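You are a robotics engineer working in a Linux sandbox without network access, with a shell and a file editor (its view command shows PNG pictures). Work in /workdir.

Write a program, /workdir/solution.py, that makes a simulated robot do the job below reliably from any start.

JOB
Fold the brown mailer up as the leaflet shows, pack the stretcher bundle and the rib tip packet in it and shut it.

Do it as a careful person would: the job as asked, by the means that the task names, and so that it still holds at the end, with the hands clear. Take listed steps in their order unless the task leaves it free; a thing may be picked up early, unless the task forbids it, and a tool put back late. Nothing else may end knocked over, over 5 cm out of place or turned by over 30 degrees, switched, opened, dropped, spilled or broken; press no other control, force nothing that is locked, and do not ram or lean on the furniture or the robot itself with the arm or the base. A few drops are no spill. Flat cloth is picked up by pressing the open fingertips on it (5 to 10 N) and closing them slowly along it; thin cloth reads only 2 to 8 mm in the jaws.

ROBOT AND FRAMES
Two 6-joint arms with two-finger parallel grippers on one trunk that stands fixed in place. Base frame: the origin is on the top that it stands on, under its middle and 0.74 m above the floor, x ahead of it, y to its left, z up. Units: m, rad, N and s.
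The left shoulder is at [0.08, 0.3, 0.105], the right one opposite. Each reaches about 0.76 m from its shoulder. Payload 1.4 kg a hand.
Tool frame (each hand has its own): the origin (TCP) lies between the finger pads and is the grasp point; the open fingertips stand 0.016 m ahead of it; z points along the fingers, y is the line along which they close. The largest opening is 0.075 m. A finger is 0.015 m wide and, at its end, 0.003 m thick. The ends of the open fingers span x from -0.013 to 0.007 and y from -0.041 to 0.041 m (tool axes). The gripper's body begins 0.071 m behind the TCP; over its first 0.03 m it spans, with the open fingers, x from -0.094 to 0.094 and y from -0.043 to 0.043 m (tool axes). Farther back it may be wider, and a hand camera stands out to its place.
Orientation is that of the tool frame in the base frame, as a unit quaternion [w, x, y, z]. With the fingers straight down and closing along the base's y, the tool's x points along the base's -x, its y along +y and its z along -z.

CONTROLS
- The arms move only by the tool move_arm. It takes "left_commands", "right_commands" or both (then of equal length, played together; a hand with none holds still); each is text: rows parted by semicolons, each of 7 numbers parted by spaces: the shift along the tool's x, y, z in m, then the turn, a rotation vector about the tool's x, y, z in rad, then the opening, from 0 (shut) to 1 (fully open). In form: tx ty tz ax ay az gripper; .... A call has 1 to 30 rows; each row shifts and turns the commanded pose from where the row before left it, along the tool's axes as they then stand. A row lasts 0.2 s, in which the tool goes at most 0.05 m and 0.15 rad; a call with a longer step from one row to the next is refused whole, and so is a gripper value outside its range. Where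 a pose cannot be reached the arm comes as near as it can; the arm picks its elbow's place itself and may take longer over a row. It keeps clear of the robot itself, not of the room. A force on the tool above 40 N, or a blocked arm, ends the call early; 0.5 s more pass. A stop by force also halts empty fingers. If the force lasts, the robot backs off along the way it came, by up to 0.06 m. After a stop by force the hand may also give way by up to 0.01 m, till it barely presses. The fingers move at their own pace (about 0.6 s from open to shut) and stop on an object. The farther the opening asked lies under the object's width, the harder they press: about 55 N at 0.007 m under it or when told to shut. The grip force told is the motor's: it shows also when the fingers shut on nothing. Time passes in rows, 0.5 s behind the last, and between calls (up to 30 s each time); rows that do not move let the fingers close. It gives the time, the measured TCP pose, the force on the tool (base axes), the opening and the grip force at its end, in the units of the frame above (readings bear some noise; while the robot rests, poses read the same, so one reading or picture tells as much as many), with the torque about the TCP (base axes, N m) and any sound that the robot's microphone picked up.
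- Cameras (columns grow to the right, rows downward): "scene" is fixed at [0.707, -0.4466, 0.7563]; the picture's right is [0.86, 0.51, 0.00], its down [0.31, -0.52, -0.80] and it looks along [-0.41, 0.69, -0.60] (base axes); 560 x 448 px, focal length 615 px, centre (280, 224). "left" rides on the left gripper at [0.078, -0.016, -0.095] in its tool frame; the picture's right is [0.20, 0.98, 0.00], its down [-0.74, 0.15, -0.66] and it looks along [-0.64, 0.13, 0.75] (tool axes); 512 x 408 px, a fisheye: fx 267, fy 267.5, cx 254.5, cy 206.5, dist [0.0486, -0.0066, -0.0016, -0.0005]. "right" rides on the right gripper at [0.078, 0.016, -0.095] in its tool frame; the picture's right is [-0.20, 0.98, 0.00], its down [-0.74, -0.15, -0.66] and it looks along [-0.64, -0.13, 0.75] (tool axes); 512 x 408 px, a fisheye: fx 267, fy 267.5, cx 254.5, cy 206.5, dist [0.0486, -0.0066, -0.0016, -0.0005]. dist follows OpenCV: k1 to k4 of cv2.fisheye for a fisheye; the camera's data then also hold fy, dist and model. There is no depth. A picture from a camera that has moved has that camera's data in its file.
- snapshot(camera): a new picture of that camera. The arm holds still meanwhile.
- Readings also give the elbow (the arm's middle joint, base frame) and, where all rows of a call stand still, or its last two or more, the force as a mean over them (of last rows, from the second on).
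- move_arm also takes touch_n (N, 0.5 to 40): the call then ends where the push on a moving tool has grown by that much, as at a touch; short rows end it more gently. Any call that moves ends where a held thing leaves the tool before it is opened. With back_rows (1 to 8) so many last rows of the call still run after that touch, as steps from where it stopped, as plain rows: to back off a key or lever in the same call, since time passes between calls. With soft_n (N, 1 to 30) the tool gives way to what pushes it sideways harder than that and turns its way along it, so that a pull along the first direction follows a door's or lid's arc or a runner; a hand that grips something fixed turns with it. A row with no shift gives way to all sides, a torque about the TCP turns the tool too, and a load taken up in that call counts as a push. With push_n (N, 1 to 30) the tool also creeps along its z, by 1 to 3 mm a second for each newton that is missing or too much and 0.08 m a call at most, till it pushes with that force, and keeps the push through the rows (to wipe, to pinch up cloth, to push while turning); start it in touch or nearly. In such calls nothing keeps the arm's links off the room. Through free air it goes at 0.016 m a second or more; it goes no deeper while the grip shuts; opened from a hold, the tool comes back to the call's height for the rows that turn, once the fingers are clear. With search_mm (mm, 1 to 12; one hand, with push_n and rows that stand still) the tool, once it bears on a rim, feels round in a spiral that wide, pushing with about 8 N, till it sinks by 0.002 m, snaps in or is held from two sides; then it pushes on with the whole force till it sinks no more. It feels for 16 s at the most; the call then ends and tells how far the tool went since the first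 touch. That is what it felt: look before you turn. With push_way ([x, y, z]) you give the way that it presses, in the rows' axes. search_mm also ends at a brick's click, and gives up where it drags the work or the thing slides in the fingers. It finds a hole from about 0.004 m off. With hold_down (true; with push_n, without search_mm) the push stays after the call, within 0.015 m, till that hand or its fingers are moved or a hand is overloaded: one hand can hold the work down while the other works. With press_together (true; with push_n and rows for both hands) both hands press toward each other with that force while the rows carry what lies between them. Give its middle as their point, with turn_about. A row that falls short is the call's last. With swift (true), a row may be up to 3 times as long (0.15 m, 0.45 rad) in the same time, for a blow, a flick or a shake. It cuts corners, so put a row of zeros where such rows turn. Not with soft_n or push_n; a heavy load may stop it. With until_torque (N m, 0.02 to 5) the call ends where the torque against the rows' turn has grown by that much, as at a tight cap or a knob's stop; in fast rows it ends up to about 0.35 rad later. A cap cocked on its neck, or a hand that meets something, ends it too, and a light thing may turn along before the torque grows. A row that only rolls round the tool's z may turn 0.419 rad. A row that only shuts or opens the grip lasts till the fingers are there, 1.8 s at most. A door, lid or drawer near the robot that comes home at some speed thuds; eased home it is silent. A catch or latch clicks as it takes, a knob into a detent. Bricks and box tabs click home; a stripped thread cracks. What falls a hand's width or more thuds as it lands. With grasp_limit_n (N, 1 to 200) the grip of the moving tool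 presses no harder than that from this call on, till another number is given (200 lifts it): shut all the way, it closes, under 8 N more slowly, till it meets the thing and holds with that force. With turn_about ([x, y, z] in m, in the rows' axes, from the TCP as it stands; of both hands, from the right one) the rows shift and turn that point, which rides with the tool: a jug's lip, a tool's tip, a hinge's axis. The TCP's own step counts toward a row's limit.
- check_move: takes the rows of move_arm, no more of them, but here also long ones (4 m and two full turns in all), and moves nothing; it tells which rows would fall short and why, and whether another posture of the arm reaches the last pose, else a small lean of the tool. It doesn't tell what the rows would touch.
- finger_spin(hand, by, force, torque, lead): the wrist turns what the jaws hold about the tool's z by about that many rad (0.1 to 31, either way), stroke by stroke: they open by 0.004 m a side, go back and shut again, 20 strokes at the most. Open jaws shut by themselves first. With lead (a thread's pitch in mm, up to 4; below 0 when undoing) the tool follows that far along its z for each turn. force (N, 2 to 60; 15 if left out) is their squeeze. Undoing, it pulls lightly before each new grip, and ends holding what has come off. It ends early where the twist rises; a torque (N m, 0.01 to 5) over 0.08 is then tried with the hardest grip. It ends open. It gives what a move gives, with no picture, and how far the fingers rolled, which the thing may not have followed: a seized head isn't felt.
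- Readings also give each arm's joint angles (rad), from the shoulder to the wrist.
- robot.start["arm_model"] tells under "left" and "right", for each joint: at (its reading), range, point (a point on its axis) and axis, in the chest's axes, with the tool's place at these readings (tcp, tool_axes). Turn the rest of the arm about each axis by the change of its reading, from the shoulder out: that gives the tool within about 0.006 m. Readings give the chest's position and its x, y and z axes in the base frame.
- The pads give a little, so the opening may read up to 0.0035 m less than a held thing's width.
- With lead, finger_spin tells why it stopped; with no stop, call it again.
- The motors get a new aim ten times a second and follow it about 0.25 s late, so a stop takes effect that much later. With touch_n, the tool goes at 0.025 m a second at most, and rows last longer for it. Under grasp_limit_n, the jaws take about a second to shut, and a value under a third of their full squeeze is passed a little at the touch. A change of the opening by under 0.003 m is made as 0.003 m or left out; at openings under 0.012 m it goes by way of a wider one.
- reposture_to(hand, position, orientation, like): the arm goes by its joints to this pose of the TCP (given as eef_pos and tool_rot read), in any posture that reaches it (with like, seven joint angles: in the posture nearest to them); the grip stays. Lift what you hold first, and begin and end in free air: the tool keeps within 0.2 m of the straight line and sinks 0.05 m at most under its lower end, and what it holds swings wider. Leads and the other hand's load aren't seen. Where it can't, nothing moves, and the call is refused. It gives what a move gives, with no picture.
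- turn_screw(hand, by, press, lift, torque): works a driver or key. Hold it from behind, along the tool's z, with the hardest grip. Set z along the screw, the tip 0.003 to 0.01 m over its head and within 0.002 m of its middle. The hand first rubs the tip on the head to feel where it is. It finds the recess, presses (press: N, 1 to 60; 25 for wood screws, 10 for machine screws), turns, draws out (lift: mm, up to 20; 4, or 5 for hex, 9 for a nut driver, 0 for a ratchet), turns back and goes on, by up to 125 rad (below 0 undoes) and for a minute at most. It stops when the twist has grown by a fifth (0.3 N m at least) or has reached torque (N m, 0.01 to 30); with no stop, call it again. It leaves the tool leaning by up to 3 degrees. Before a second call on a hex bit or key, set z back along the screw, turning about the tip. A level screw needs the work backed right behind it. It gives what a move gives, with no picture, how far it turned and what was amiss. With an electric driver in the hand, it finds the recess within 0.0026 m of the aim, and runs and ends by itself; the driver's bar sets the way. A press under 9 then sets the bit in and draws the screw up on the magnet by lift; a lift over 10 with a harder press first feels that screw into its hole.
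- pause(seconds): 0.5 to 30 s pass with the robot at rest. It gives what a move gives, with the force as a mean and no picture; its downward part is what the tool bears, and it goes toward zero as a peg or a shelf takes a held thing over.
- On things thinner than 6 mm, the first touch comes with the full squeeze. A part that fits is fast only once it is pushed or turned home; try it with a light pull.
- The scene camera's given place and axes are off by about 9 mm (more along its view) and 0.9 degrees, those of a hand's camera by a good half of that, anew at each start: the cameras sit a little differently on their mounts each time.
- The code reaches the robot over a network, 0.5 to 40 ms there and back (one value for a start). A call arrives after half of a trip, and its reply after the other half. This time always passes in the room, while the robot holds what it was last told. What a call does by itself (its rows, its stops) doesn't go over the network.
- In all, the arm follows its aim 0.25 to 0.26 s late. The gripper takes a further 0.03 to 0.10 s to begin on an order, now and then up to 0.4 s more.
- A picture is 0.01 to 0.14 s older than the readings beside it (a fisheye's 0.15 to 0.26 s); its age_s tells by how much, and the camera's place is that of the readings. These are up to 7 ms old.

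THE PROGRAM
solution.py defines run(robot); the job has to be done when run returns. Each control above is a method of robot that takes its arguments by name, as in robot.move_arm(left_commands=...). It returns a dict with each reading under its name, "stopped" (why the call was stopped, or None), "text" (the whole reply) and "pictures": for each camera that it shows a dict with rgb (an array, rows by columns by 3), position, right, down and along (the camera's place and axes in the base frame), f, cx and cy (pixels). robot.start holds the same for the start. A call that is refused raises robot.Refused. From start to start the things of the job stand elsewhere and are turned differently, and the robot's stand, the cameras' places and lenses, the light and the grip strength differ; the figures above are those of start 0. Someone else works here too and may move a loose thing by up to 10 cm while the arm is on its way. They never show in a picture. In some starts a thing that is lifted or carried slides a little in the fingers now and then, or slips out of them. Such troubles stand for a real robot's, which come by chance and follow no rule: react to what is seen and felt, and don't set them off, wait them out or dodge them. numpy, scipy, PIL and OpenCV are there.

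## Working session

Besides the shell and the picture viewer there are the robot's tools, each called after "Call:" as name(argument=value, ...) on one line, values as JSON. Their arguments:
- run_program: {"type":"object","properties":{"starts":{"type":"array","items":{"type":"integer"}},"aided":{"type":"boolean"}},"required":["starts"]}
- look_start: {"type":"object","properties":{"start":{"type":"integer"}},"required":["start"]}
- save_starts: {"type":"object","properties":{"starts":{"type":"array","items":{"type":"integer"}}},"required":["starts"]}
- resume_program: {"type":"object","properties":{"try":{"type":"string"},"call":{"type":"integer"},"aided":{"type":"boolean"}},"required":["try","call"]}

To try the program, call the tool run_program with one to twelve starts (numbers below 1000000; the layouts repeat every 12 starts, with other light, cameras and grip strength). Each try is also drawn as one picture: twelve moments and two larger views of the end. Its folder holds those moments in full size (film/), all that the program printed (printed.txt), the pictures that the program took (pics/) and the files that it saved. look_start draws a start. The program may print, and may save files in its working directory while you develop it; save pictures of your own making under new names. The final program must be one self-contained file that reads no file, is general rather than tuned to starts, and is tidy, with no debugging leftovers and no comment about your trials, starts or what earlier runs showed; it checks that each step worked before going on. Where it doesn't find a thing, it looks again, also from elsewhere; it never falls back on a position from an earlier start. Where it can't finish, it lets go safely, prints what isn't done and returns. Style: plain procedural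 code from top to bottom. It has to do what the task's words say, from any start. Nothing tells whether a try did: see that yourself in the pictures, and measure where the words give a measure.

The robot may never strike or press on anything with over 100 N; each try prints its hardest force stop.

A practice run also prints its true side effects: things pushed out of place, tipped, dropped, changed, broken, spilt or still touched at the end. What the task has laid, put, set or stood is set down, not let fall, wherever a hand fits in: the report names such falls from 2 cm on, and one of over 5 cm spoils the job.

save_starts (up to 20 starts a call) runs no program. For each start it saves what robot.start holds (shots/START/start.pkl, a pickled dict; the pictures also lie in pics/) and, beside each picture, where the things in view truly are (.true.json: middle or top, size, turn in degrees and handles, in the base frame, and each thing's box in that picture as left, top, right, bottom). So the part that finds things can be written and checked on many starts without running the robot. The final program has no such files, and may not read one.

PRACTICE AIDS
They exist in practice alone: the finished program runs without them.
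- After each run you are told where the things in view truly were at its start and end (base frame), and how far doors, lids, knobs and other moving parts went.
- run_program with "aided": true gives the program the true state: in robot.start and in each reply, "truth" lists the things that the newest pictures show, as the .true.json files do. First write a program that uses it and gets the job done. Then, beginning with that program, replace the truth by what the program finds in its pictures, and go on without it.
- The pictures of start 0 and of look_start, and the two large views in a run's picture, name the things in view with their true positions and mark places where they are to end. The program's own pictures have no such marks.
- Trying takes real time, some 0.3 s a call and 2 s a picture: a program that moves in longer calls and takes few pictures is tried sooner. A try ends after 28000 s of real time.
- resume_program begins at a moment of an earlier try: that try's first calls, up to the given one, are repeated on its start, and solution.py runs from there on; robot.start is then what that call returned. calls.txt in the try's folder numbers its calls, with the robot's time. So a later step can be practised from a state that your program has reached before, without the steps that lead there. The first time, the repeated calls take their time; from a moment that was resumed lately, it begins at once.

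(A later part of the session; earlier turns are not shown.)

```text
truly, at the end (base frame, m): brown mailer middle [0.283, 0.028, 0.002], turned 93.0 degrees; stretcher bundle middle [0.303, 0.024, 0.012], turned -87.0 degrees; rib tip packet middle [0.256, 0.044, 0.013], turned 90.0 degrees; goods board middle [0.125, 0.573, 0.005], turned -48.0 degrees; brown mailer right wall top middle [0.279, 0.126, 0.065], turned to 85.6 degrees (shut 90.0, open 0.0); brown mailer right outer wall middle [0.278, 0.129, 0.033], turned to 89.6 degrees (shut 90.0, open 0.0); brown mailer right inner wall middle [0.279, 0.122, 0.034], turned to 93.7 degrees (shut 90.0, open 0.0); brown mailer right lid wing middle [0.278, 0.118, 0.039], turned to 89.1 degrees (shut 90.0, open 0.0); brown mailer left wall top middle [0.287, -0.07, 0.065], turned to 81.6 degrees (shut 90.0, open 0.0)
truly, parts that move: brown mailer right front ear turns from 90 (shut) to 0 (open) degrees: -0 at the start, -27.8 to 172 on the way, 89.5 at the end; brown mailer front wall turns from 90 (shut) to 0 (open) degrees: 0 at the start, -3 to 148.3 on the way, 89.2 at the end; brown mailer right outer wall turns from 90 (shut) to 0 (open) degrees: -0 at the start, -0.7 to 90.4 on the way, 89.6 at the end; brown mailer right wall top turns from 90 (shut) to 0 (open) degrees: 0 at the start, 0 to 99.5 on the way, 85.6 at the end; brown mailer right inner wall turns from 90 (shut) to 0 (open) degrees: 0 at the start, 0 to 109.6 on the way, 93.7 at the end; brown mailer left inner wall turns from 90 (shut) to 0 (open) degrees: 0 at the start, 0 to 109.2 on the way, 97.6 at the end; brown mailer right back ear turns from 90 (shut) to 0 (open) degrees: 0 at the start, -3.3 to 172 on the way, 89.5 at the end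; brown mailer left front ear turns from 90 (shut) to 0 (open) degrees: -0 at the start, -27.8 to 172 on the way, 89.5 at the end
all done 356 []

start 175: the program ran to its end; ended at 935 s after 408 calls; force stops 0; side effects: none; picture: runs/087_start175/film.png
truly, at the start (base frame, m): brown mailer middle [0.179, 0.129, 0.002], turned 113.0 degrees; stretcher bundle middle [0.109, 0.504, 0.018], turned -178.0 degrees; brown mailer inside top [0.176, 0.128, 0.003], turned 113.0 degrees; rib tip packet middle [0.252, 0.505, 0.019], turned 93.0 degrees; brown mailer right front ear middle [0.21, 0.274, 0.002], turned to -0.0 degrees (shut 90.0, open 0.0); brown mailer front wall middle [0.258, 0.162, 0.002], turned to 0.0 degrees (shut 90.0, open 0.0); brown mailer left front ear middle [0.304, 0.05, 0.002], turned to -0.0 degrees (shut 90.0, open 0.0); brown mailer right outer wall middle [0.128, 0.251, 0.002], turned to -0.0 degrees (shut 90.0, open 0.0); brown mailer left inner wall middle [0.258, -0.056, 0.002], turned to 0.0 degrees (shut 90.0, open 0.0); brown mailer right wall top middle [0.114, 0.283, 0.002], turned to 0.0 degrees (shut 90.0, open 0.0); brown mailer right inner wall middle [0.101, 0.315, 0.002], turned to 0.0 degrees (shut 90.0, open 0.0); brown mailer left wall top middle [0.244, -0.025, 0.002], turned to 0.0 degrees (shut 90.0, open 0.0); goods board middle [0.154, 0.504, 0.005], turned 90.0 degrees; brown mailer left outer wall middle [0.231, 0.007, 0.002], turned to -0.0 degrees (shut 90.0, open 0.0); brown mailer right back ear middle [0.055, 0.208, 0.002], turned to 0.0 degrees (shut 90.0, open 0.0); brown mailer back wall middle [0.1, 0.096, 0.002], turned to -0.0 degrees (shut 90.0, open 0.0)
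truly, at the end (base frame, m): brown mailer middle [0.294, 0.024, 0.002], turned 89.0 degrees; stretcher bundle middle [0.312, 0.023, 0.012], turned -91.0 degrees; rib tip packet middle [0.268, 0.04, 0.013], turned -90.0 degrees; goods board middle [0.154, 0.504, 0.005], turned 90.0 degrees; brown mailer right wall top middle [0.295, 0.122, 0.065], turned to 80.9 degrees (shut 90.0, open 0.0); brown mailer right outer wall middle [0.295, 0.125, 0.033], turned to 89.6 degrees (shut 90.0, open 0.0); brown mailer right inner wall middle [0.295, 0.118, 0.035], turned to 98.4 degrees (shut 90.0, open 0.0); brown mailer right lid wing middle [0.294, 0.114, 0.039], turned to 89.1 degrees (shut 90.0, open 0.0)
truly, parts that move: brown mailer right front ear turns from 90 (shut) to 0 (open) degrees: -0 at the start, -26.3 to 172 on the way, 89.5 at the end; brown mailer front wall turns from 90 (shut) to 0 (open) degrees: 0 at the start, -2.9 to 147.4 on the way, 89.2 at the end; brown mailer left front ear turns from 90 (shut) to 0 (open) degrees: -0 at the start, -26.3 to 172 on the way, 89.5 at the end; brown mailer right outer wall turns from 90 (shut) to 0 (open) degrees: -0 at the start, -0.5 to 90.4 on the way, 89.6 at the end; brown mailer left inner wall turns from 90 (shut) to 0 (open) degrees: 0 at the start, 0 to 111.6 on the way, 98.3 at the end; brown mailer right wall top turns from 90 (shut) to 0 (open) degrees: 0 at the start, 0 to 99.2 on the way, 80.9 at the end; brown mailer right inner wall turns from 90 (shut) to 0 (open) degrees: 0 at the start, 0 to 109.9 on the way, 98.4 at the end; brown mailer left wall top turns from 90 (shut) to 0 (open) degrees: 0 at the start, -0.1 to 99.4 on the way, 81 at the end
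all done 408 []

start 176: the program ran to its end; ended at 873 s after 373 calls; force stops 0; side effects: none; picture: runs/087_start176/film.png
truly, at the start (base frame, m): brown mailer middle [0.236, 0.198, 0.002], turned 77.0 degrees; stretcher bundle middle [0.196, 0.577, 0.018], turned 160.0 degrees; brown mailer inside top [0.232, 0.199, 0.003], turned 77.0 degrees; rib tip packet middle [0.329, 0.523, 0.019], turned 71.0 degrees; goods board middle [0.238, 0.56, 0.005], turned 68.0 degrees; white tray middle [-0.145, 0.665, 0.015], turned 90.0 degrees; brown mailer right lid wing middle [0.097, 0.347, 0.002], turned to 0.0 degrees (shut 90.0, open 0.0); brown mailer right inner wall middle [0.283, 0.395, 0.002], turned to 0.0 degrees (shut 90.0, open 0.0); brown mailer right back ear middle [0.182, 0.336, 0.002], turned to 0.0 degrees (shut 90.0, open 0.0); brown mailer right wall top middle [0.275, 0.361, 0.002], turned to 0.0 degrees (shut 90.0, open 0.0); short shaft middle [0.035, 1.025, 0.097], turned 90.0 degrees; brown mailer right outer wall middle [0.267, 0.327, 0.002], turned to -0.0 degrees (shut 90.0, open 0.0); brown mailer left inner wall middle [0.19, 0.002, 0.002], turned to 0.0 degrees (shut 90.0, open 0.0); buffer spring middle [0.1, 1.025, 0.022], turned 90.0 degrees; red rosette middle [0.165, 1.025, 0.021], turned 90.0 degrees; brown mailer left front ear middle [0.29, 0.061, 0.002], turned to -0.0 degrees (shut 90.0, open 0.0)
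truly, at the end (base frame, m): brown mailer middle [0.28, 0.025, 0.002], turned 86.0 degrees; stretcher bundle middle [0.301, 0.025, 0.012], turned -92.0 degrees; rib tip packet middle [0.256, 0.044, 0.013], turned -96.0 degrees; goods board middle [0.238, 0.56, 0.005], turned 68.0 degrees; brown mailer right wall top middle [0.286, 0.123, 0.065], turned to 82.2 degrees (shut 90.0, open 0.0); brown mailer right outer wall middle [0.287, 0.126, 0.033], turned to 89.6 degrees (shut 90.0, open 0.0); brown mailer right inner wall middle [0.286, 0.119, 0.034], turned to 97.1 degrees (shut 90.0, open 0.0); brown mailer right lid wing middle [0.285, 0.115, 0.039], turned to 89.1 degrees (shut 90.0, open 0.0)
truly, parts that move: brown mailer right lid wing turns from 90 (shut) to 0 (open) degrees: 0 at the start, -1.4 to 172 on the way, 89.1 at the end; brown mailer right inner wall turns from 90 (shut) to 0 (open) degrees: 0 at the start, 0 to 105.7 on the way, 97.1 at the end; brown mailer right back ear turns from 90 (shut) to 0 (open) degrees: 0 at the start, -3.4 to 172 on the way, 89.5 at the end; brown mailer right wall top turns from 90 (shut) to 0 (open) degrees: 0 at the start, -0.1 to 99.4 on the way, 82.2 at the end; brown mailer right outer wall turns from 90 (shut) to 0 (open) degrees: -0 at the start, -0.7 to 90.4 on the way, 89.6 at the end; brown mailer left inner wall turns from 90 (shut) to 0 (open) degrees: 0 at the start, 0 to 110.3 on the way, 98.2 at the end; brown mailer left front ear turns from 90 (shut) to 0 (open) degrees: -0 at the start, -25.8 to 172 on the way, 89.5 at the end; brown mailer right front ear turns from 90 (shut) to 0 (open) degrees: -0 at the start, -25.8 to 172 on the way, 89.5 at the end
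all done 373 []

start 177: the program ran to its end; ended at 937 s after 397 calls; force stops 0; side effects: none; picture: runs/087_start177/film.png
truly, at the start (base frame, m): brown mailer middle [0.242, 0.159, 0.002], turned 69.0 degrees; stretcher bundle middle [0.211, 0.468, 0.018], turned -124.0 degrees; brown mailer inside top [0.238, 0.16, 0.003], turned 69.0 degrees; rib tip packet middle [0.296, 0.584, 0.019], turned 147.0 degrees; brown mailer right front ear middle [0.364, 0.242, 0.002], turned to -0.0 degrees (shut 90.0, open 0.0); brown mailer right wall top middle [0.302, 0.315, 0.002], turned to 0.0 degrees (shut 90.0, open 0.0); brown mailer right inner wall middle [0.314, 0.347, 0.002], turned to 0.0 degrees (shut 90.0, open 0.0); brown mailer right outer wall middle [0.289, 0.282, 0.002], turned to -0.0 degrees (shut 90.0, open 0.0); brown mailer front wall middle [0.322, 0.128, 0.002], turned to 0.0 degrees (shut 90.0, open 0.0); brown mailer right back ear middle [0.207, 0.302, 0.002], turned to 0.0 degrees (shut 90.0, open 0.0); brown mailer back wall middle [0.162, 0.189, 0.002], turned to -0.0 degrees (shut 90.0, open 0.0); goods board middle [0.238, 0.505, 0.005], turned 144.0 degrees; brown mailer right lid wing middle [0.124, 0.324, 0.002], turned to 0.0 degrees (shut 90.0, open 0.0); brown mailer left front ear middle [0.278, 0.015, 0.002], turned to -0.0 degrees (shut 90.0, open 0.0); brown mailer lid middle [0.084, 0.219, 0.002], turned to -0.0 degrees (shut 90.0, open 0.0); brown mailer left outer wall middle [0.195, 0.035, 0.002], turned to -0.0 degrees (shut 90.0, open 0.0)
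truly, at the end (base frame, m): brown mailer middle [0.287, 0.022, 0.002], turned 88.0 degrees; stretcher bundle middle [0.307, 0.013, 0.012], turned 87.0 degrees; rib tip packet middle [0.262, 0.04, 0.013], turned -94.0 degrees; goods board middle [0.238, 0.504, 0.005], turned 144.0 degrees; brown mailer right wall top middle [0.291, 0.12, 0.065], turned to 82.1 degrees (shut 90.0, open 0.0); brown mailer right outer wall middle [0.291, 0.123, 0.033], turned to 89.6 degrees (shut 90.0, open 0.0); brown mailer right inner wall middle [0.291, 0.116, 0.035], turned to 97.2 degrees (shut 90.0, open 0.0); brown mailer right lid wing middle [0.289, 0.112, 0.039], turned to 89.1 degrees (shut 90.0, open 0.0); white tray middle [-0.145, 0.565, 0.015], turned 90.0 degrees; red rosette middle [0.165, 0.925, 0.021], turned 90.0 degrees; brown mailer left wall top middle [0.284, -0.076, 0.065], turned to 82.5 degrees (shut 90.0, open 0.0)
truly, parts that move: brown mailer right front ear turns from 90 (shut) to 0 (open) degrees: -0 at the start, -28.2 to 172 on the way, 89.5 at the end; brown mailer right wall top turns from 90 (shut) to 0 (open) degrees: 0 at the start, 0 to 99.1 on the way, 82.1 at the end; brown mailer right inner wall turns from 90 (shut) to 0 (open) degrees: 0 at the start, 0 to 104.3 on the way, 97.2 at the end; brown mailer right outer wall turns from 90 (shut) to 0 (open) degrees: -0 at the start, -1 to 90.4 on the way, 89.6 at the end; brown mailer front wall turns from 90 (shut) to 0 (open) degrees: 0 at the start, -3 to 148.5 on the way, 89.2 at the end; brown mailer right back ear turns from 90 (shut) to 0 (open) degrees: 0 at the start, -4.2 to 172 on the way, 89.5 at the end; brown mailer back wall turns from 90 (shut) to 0 (open) degrees: -0 at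 the start, -0.2 to 144.4 on the way, 91.2 at the end; brown mailer right lid wing turns from 90 (shut) to 0 (open) degrees: 0 at the start, -1.3 to 172 on the way, 89.1 at the end
all done 397 []

start 178: the program ran to its end; ended at 957 s after 381 calls; force stops 0; side effects: spares board was pushed out of place; picture: runs/087_start178/film.png
truly, at the start (base frame, m): brown mailer middle [0.238, -0.134, 0.002], turned 110.0 degrees; stretcher bundle middle [0.125, 0.153, 0.018], turned -172.0 degrees; brown mailer inside top [0.234, -0.135, 0.003], turned 110.0 degrees; rib tip packet middle [0.267, 0.168, 0.019], turned 99.0 degrees; brown mailer left front ear middle [0.359, -0.219, 0.002], turned to -0.0 degrees (shut 90.0, open 0.0); brown mailer left inner wall middle [0.307, -0.323, 0.002], turned to 0.0 degrees (shut 90.0, open 0.0); brown mailer left wall top middle [0.295, -0.291, 0.002], turned to 0.0 degrees (shut 90.0, open 0.0); brown mailer left outer wall middle [0.283, -0.258, 0.002], turned to -0.0 degrees (shut 90.0, open 0.0); brown mailer left back ear middle [0.201, -0.276, 0.002], turned to 0.0 degrees (shut 90.0, open 0.0); brown mailer front wall middle [0.318, -0.104, 0.002], turned to 0.0 degrees (shut 90.0, open 0.0); goods board middle [0.17, 0.158, 0.005], turned 96.0 degrees; brown mailer back wall middle [0.157, -0.163, 0.002], turned to -0.0 degrees (shut 90.0, open 0.0); brown mailer left lid wing middle [0.117, -0.298, 0.002], turned to 0.0 degrees (shut 90.0, open 0.0); brown mailer right front ear middle [0.275, 0.009, 0.002], turned to -0.0 degrees (shut 90.0, open 0.0); brown mailer right inner wall middle [0.169, 0.056, 0.002], turned to 0.0 degrees (shut 90.0, open 0.0); brown mailer lid middle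 [0.079, -0.192, 0.002], turned to -0.0 degrees (shut 90.0, open 0.0)
truly, at the end (base frame, m): brown mailer middle [0.259, 0.116, 0.002], turned 98.0 degrees; stretcher bundle middle [0.283, 0.114, 0.012], turned 98.0 degrees; goods board middle [0.142, 0.253, 0.005], turned 113.0 degrees; brown mailer right wall top middle [0.244, 0.212, 0.065], turned to 81.8 degrees (shut 90.0, open 0.0); brown mailer right outer wall middle [0.244, 0.216, 0.033], turned to 89.6 degrees (shut 90.0, open 0.0); brown mailer right lid wing middle [0.244, 0.205, 0.039], turned to 89.1 degrees (shut 90.0, open 0.0); brown mailer lid middle [0.258, 0.116, 0.062], turned to 91.3 degrees (shut 90.0, open 0.0); brown mailer front wall middle [0.312, 0.124, 0.033], turned to 89.2 degrees (shut 90.0, open 0.0); brown mailer tuck flap middle [0.309, 0.123, 0.032], turned to 88.3 degrees (shut 90.0, open 0.0); brown mailer back wall middle [0.206, 0.108, 0.033], turned to 91.2 degrees (shut 90.0, open 0.0)
truly, parts that move: brown mailer left front ear turns from 90 (shut) to 0 (open) degrees: -0 at the start, -27.8 to 172 on the way, 89.5 at the end; brown mailer left inner wall turns from 90 (shut) to 0 (open) degrees: 0 at the start, 0 to 105.8 on the way, 95.9 at the end; brown mailer left wall top turns from 90 (shut) to 0 (open) degrees: 0 at the start, 0 to 99.4 on the way, 83.4 at the end; brown mailer left outer wall turns from 90 (shut) to 0 (open) degrees: -0 at the start, -0.5 to 90.4 on the way, 89.6 at the end; brown mailer left back ear turns from 90 (shut) to 0 (open) degrees: 0 at the start, -3.9 to 172 on the way, 89.5 at the end; brown mailer front wall turns from 90 (shut) to 0 (open) degrees: 0 at the start, -3.1 to 148.2 on the way, 89.2 at the end; brown mailer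 back wall turns from 90 (shut) to 0 (open) degrees: -0 at the start, -0.4 to 142.9 on the way, 91.2 at the end; brown mailer left lid wing turns from 90 (shut) to 0 (open) degrees: 0 at the start, -1 to 172 on the way, 89.1 at the end
all done 381 ['99 the back wall: the left hand is held back.']

start 179: the program ran to its end; ended at 845 s after 357 calls; force stops 0; side effects: none; picture: runs/087_start179/film.png
truly, at the start (base frame, m): brown mailer middle [0.242, 0.194, 0.002], turned 78.0 degrees; stretcher bundle middle [0.154, 0.603, 0.018], turned 115.0 degrees; brown mailer inside top [0.238, 0.195, 0.003], turned 78.0 degrees; rib tip packet middle [0.21, 0.471, 0.019], turned 26.0 degrees; goods board middle [0.172, 0.561, 0.005], turned 23.0 degrees; white tray middle [-0.195, 0.615, 0.015], turned 90.0 degrees; buffer spring middle [0.05, 0.975, 0.022], turned 90.0 degrees; short shaft middle [-0.015, 0.975, 0.097], turned 90.0 degrees; red rosette middle [0.115, 0.975, 0.021], turned 90.0 degrees; brown mailer right lid wing middle [0.1, 0.34, 0.002], turned to 0.0 degrees (shut 90.0, open 0.0); brown mailer right inner wall middle [0.285, 0.391, 0.002], turned to 0.0 degrees (shut 90.0, open 0.0); peg board middle [0.05, 1.005, 0.02], turned 90.0 degrees; brown mailer right back ear middle [0.186, 0.33, 0.002], turned to 0.0 degrees (shut 90.0, open 0.0); brown mailer left inner wall middle [0.199, -0.003, 0.002], turned to 0.0 degrees (shut 90.0, open 0.0); brown mailer right wall top middle [0.278, 0.357, 0.002], turned to 0.0 degrees (shut 90.0, open 0.0); square blue handle middle [0.115, 1.035, 0.037], turned 90.0 degrees
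truly, at the end (base frame, m): brown mailer middle [0.287, 0.025, 0.002], turned 89.0 degrees; stretcher bundle middle [0.306, 0.028, 0.012], turned -93.0 degrees; rib tip packet middle [0.26, 0.042, 0.013], turned -94.0 degrees; goods board middle [0.172, 0.561, 0.005], turned 23.0 degrees; brown mailer right wall top middle [0.288, 0.122, 0.065], turned to 82.1 degrees (shut 90.0, open 0.0); brown mailer right outer wall middle [0.288, 0.126, 0.033], turned to 89.6 degrees (shut 90.0, open 0.0); brown mailer right inner wall middle [0.288, 0.119, 0.035], turned to 97.2 degrees (shut 90.0, open 0.0); brown mailer right lid wing middle [0.287, 0.115, 0.039], turned to 89.1 degrees (shut 90.0, open 0.0)
truly, parts that move: brown mailer right lid wing turns from 90 (shut) to 0 (open) degrees: 0 at the start, -1.4 to 172 on the way, 89.1 at the end; brown mailer right inner wall turns from 90 (shut) to 0 (open) degrees: 0 at the start, 0 to 109.4 on the way, 97.2 at the end; brown mailer right back ear turns from 90 (shut) to 0 (open) degrees: 0 at the start, -3.6 to 172 on the way, 89.5 at the end; brown mailer left inner wall turns from 90 (shut) to 0 (open) degrees: 0 at the start, 0 to 108.2 on the way, 97.1 at the end; brown mailer right wall top turns from 90 (shut) to 0 (open) degrees: 0 at the start, 0 to 99.5 on the way, 82.1 at the end; brown mailer right outer wall turns from 90 (shut) to 0 (open) degrees: -0 at the start, -0.7 to 90.4 on the way, 89.6 at the end; brown mailer right front ear turns from 90 (shut) to 0 (open) degrees: -0 at the start, -27.8 to 172 on the way, 89.5 at the end; brown mailer back wall turns from 90 (shut) to 0 (open) degrees: -0 at the start, -0.1 to 143.5 on the way, 91.2 at the end
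all done 357 []
```

```bash
cd /workdir; ls; ls runs | tail -15; wc -l src/*.py
```

```text
__pycache__
dev
pics
runs
shots
solution.py
src
start0
084_start163
085_start162
086_start163
087_start168
087_start169
087_start170
087_start171
087_start172
087_start173
087_start174
087_start175
087_start176
087_start177
087_start178
087_start179
  412 src/10_arm.py
  118 src/20_box.py
  344 src/30_see.py
  141 src/40_start.py
  285 src/50_walls.py
  234 src/60_sides.py
  195 src/70_goods.py
  165 src/80_lid.py
   58 src/85_steps.py
   16 src/90_run.py
 1968 total
```

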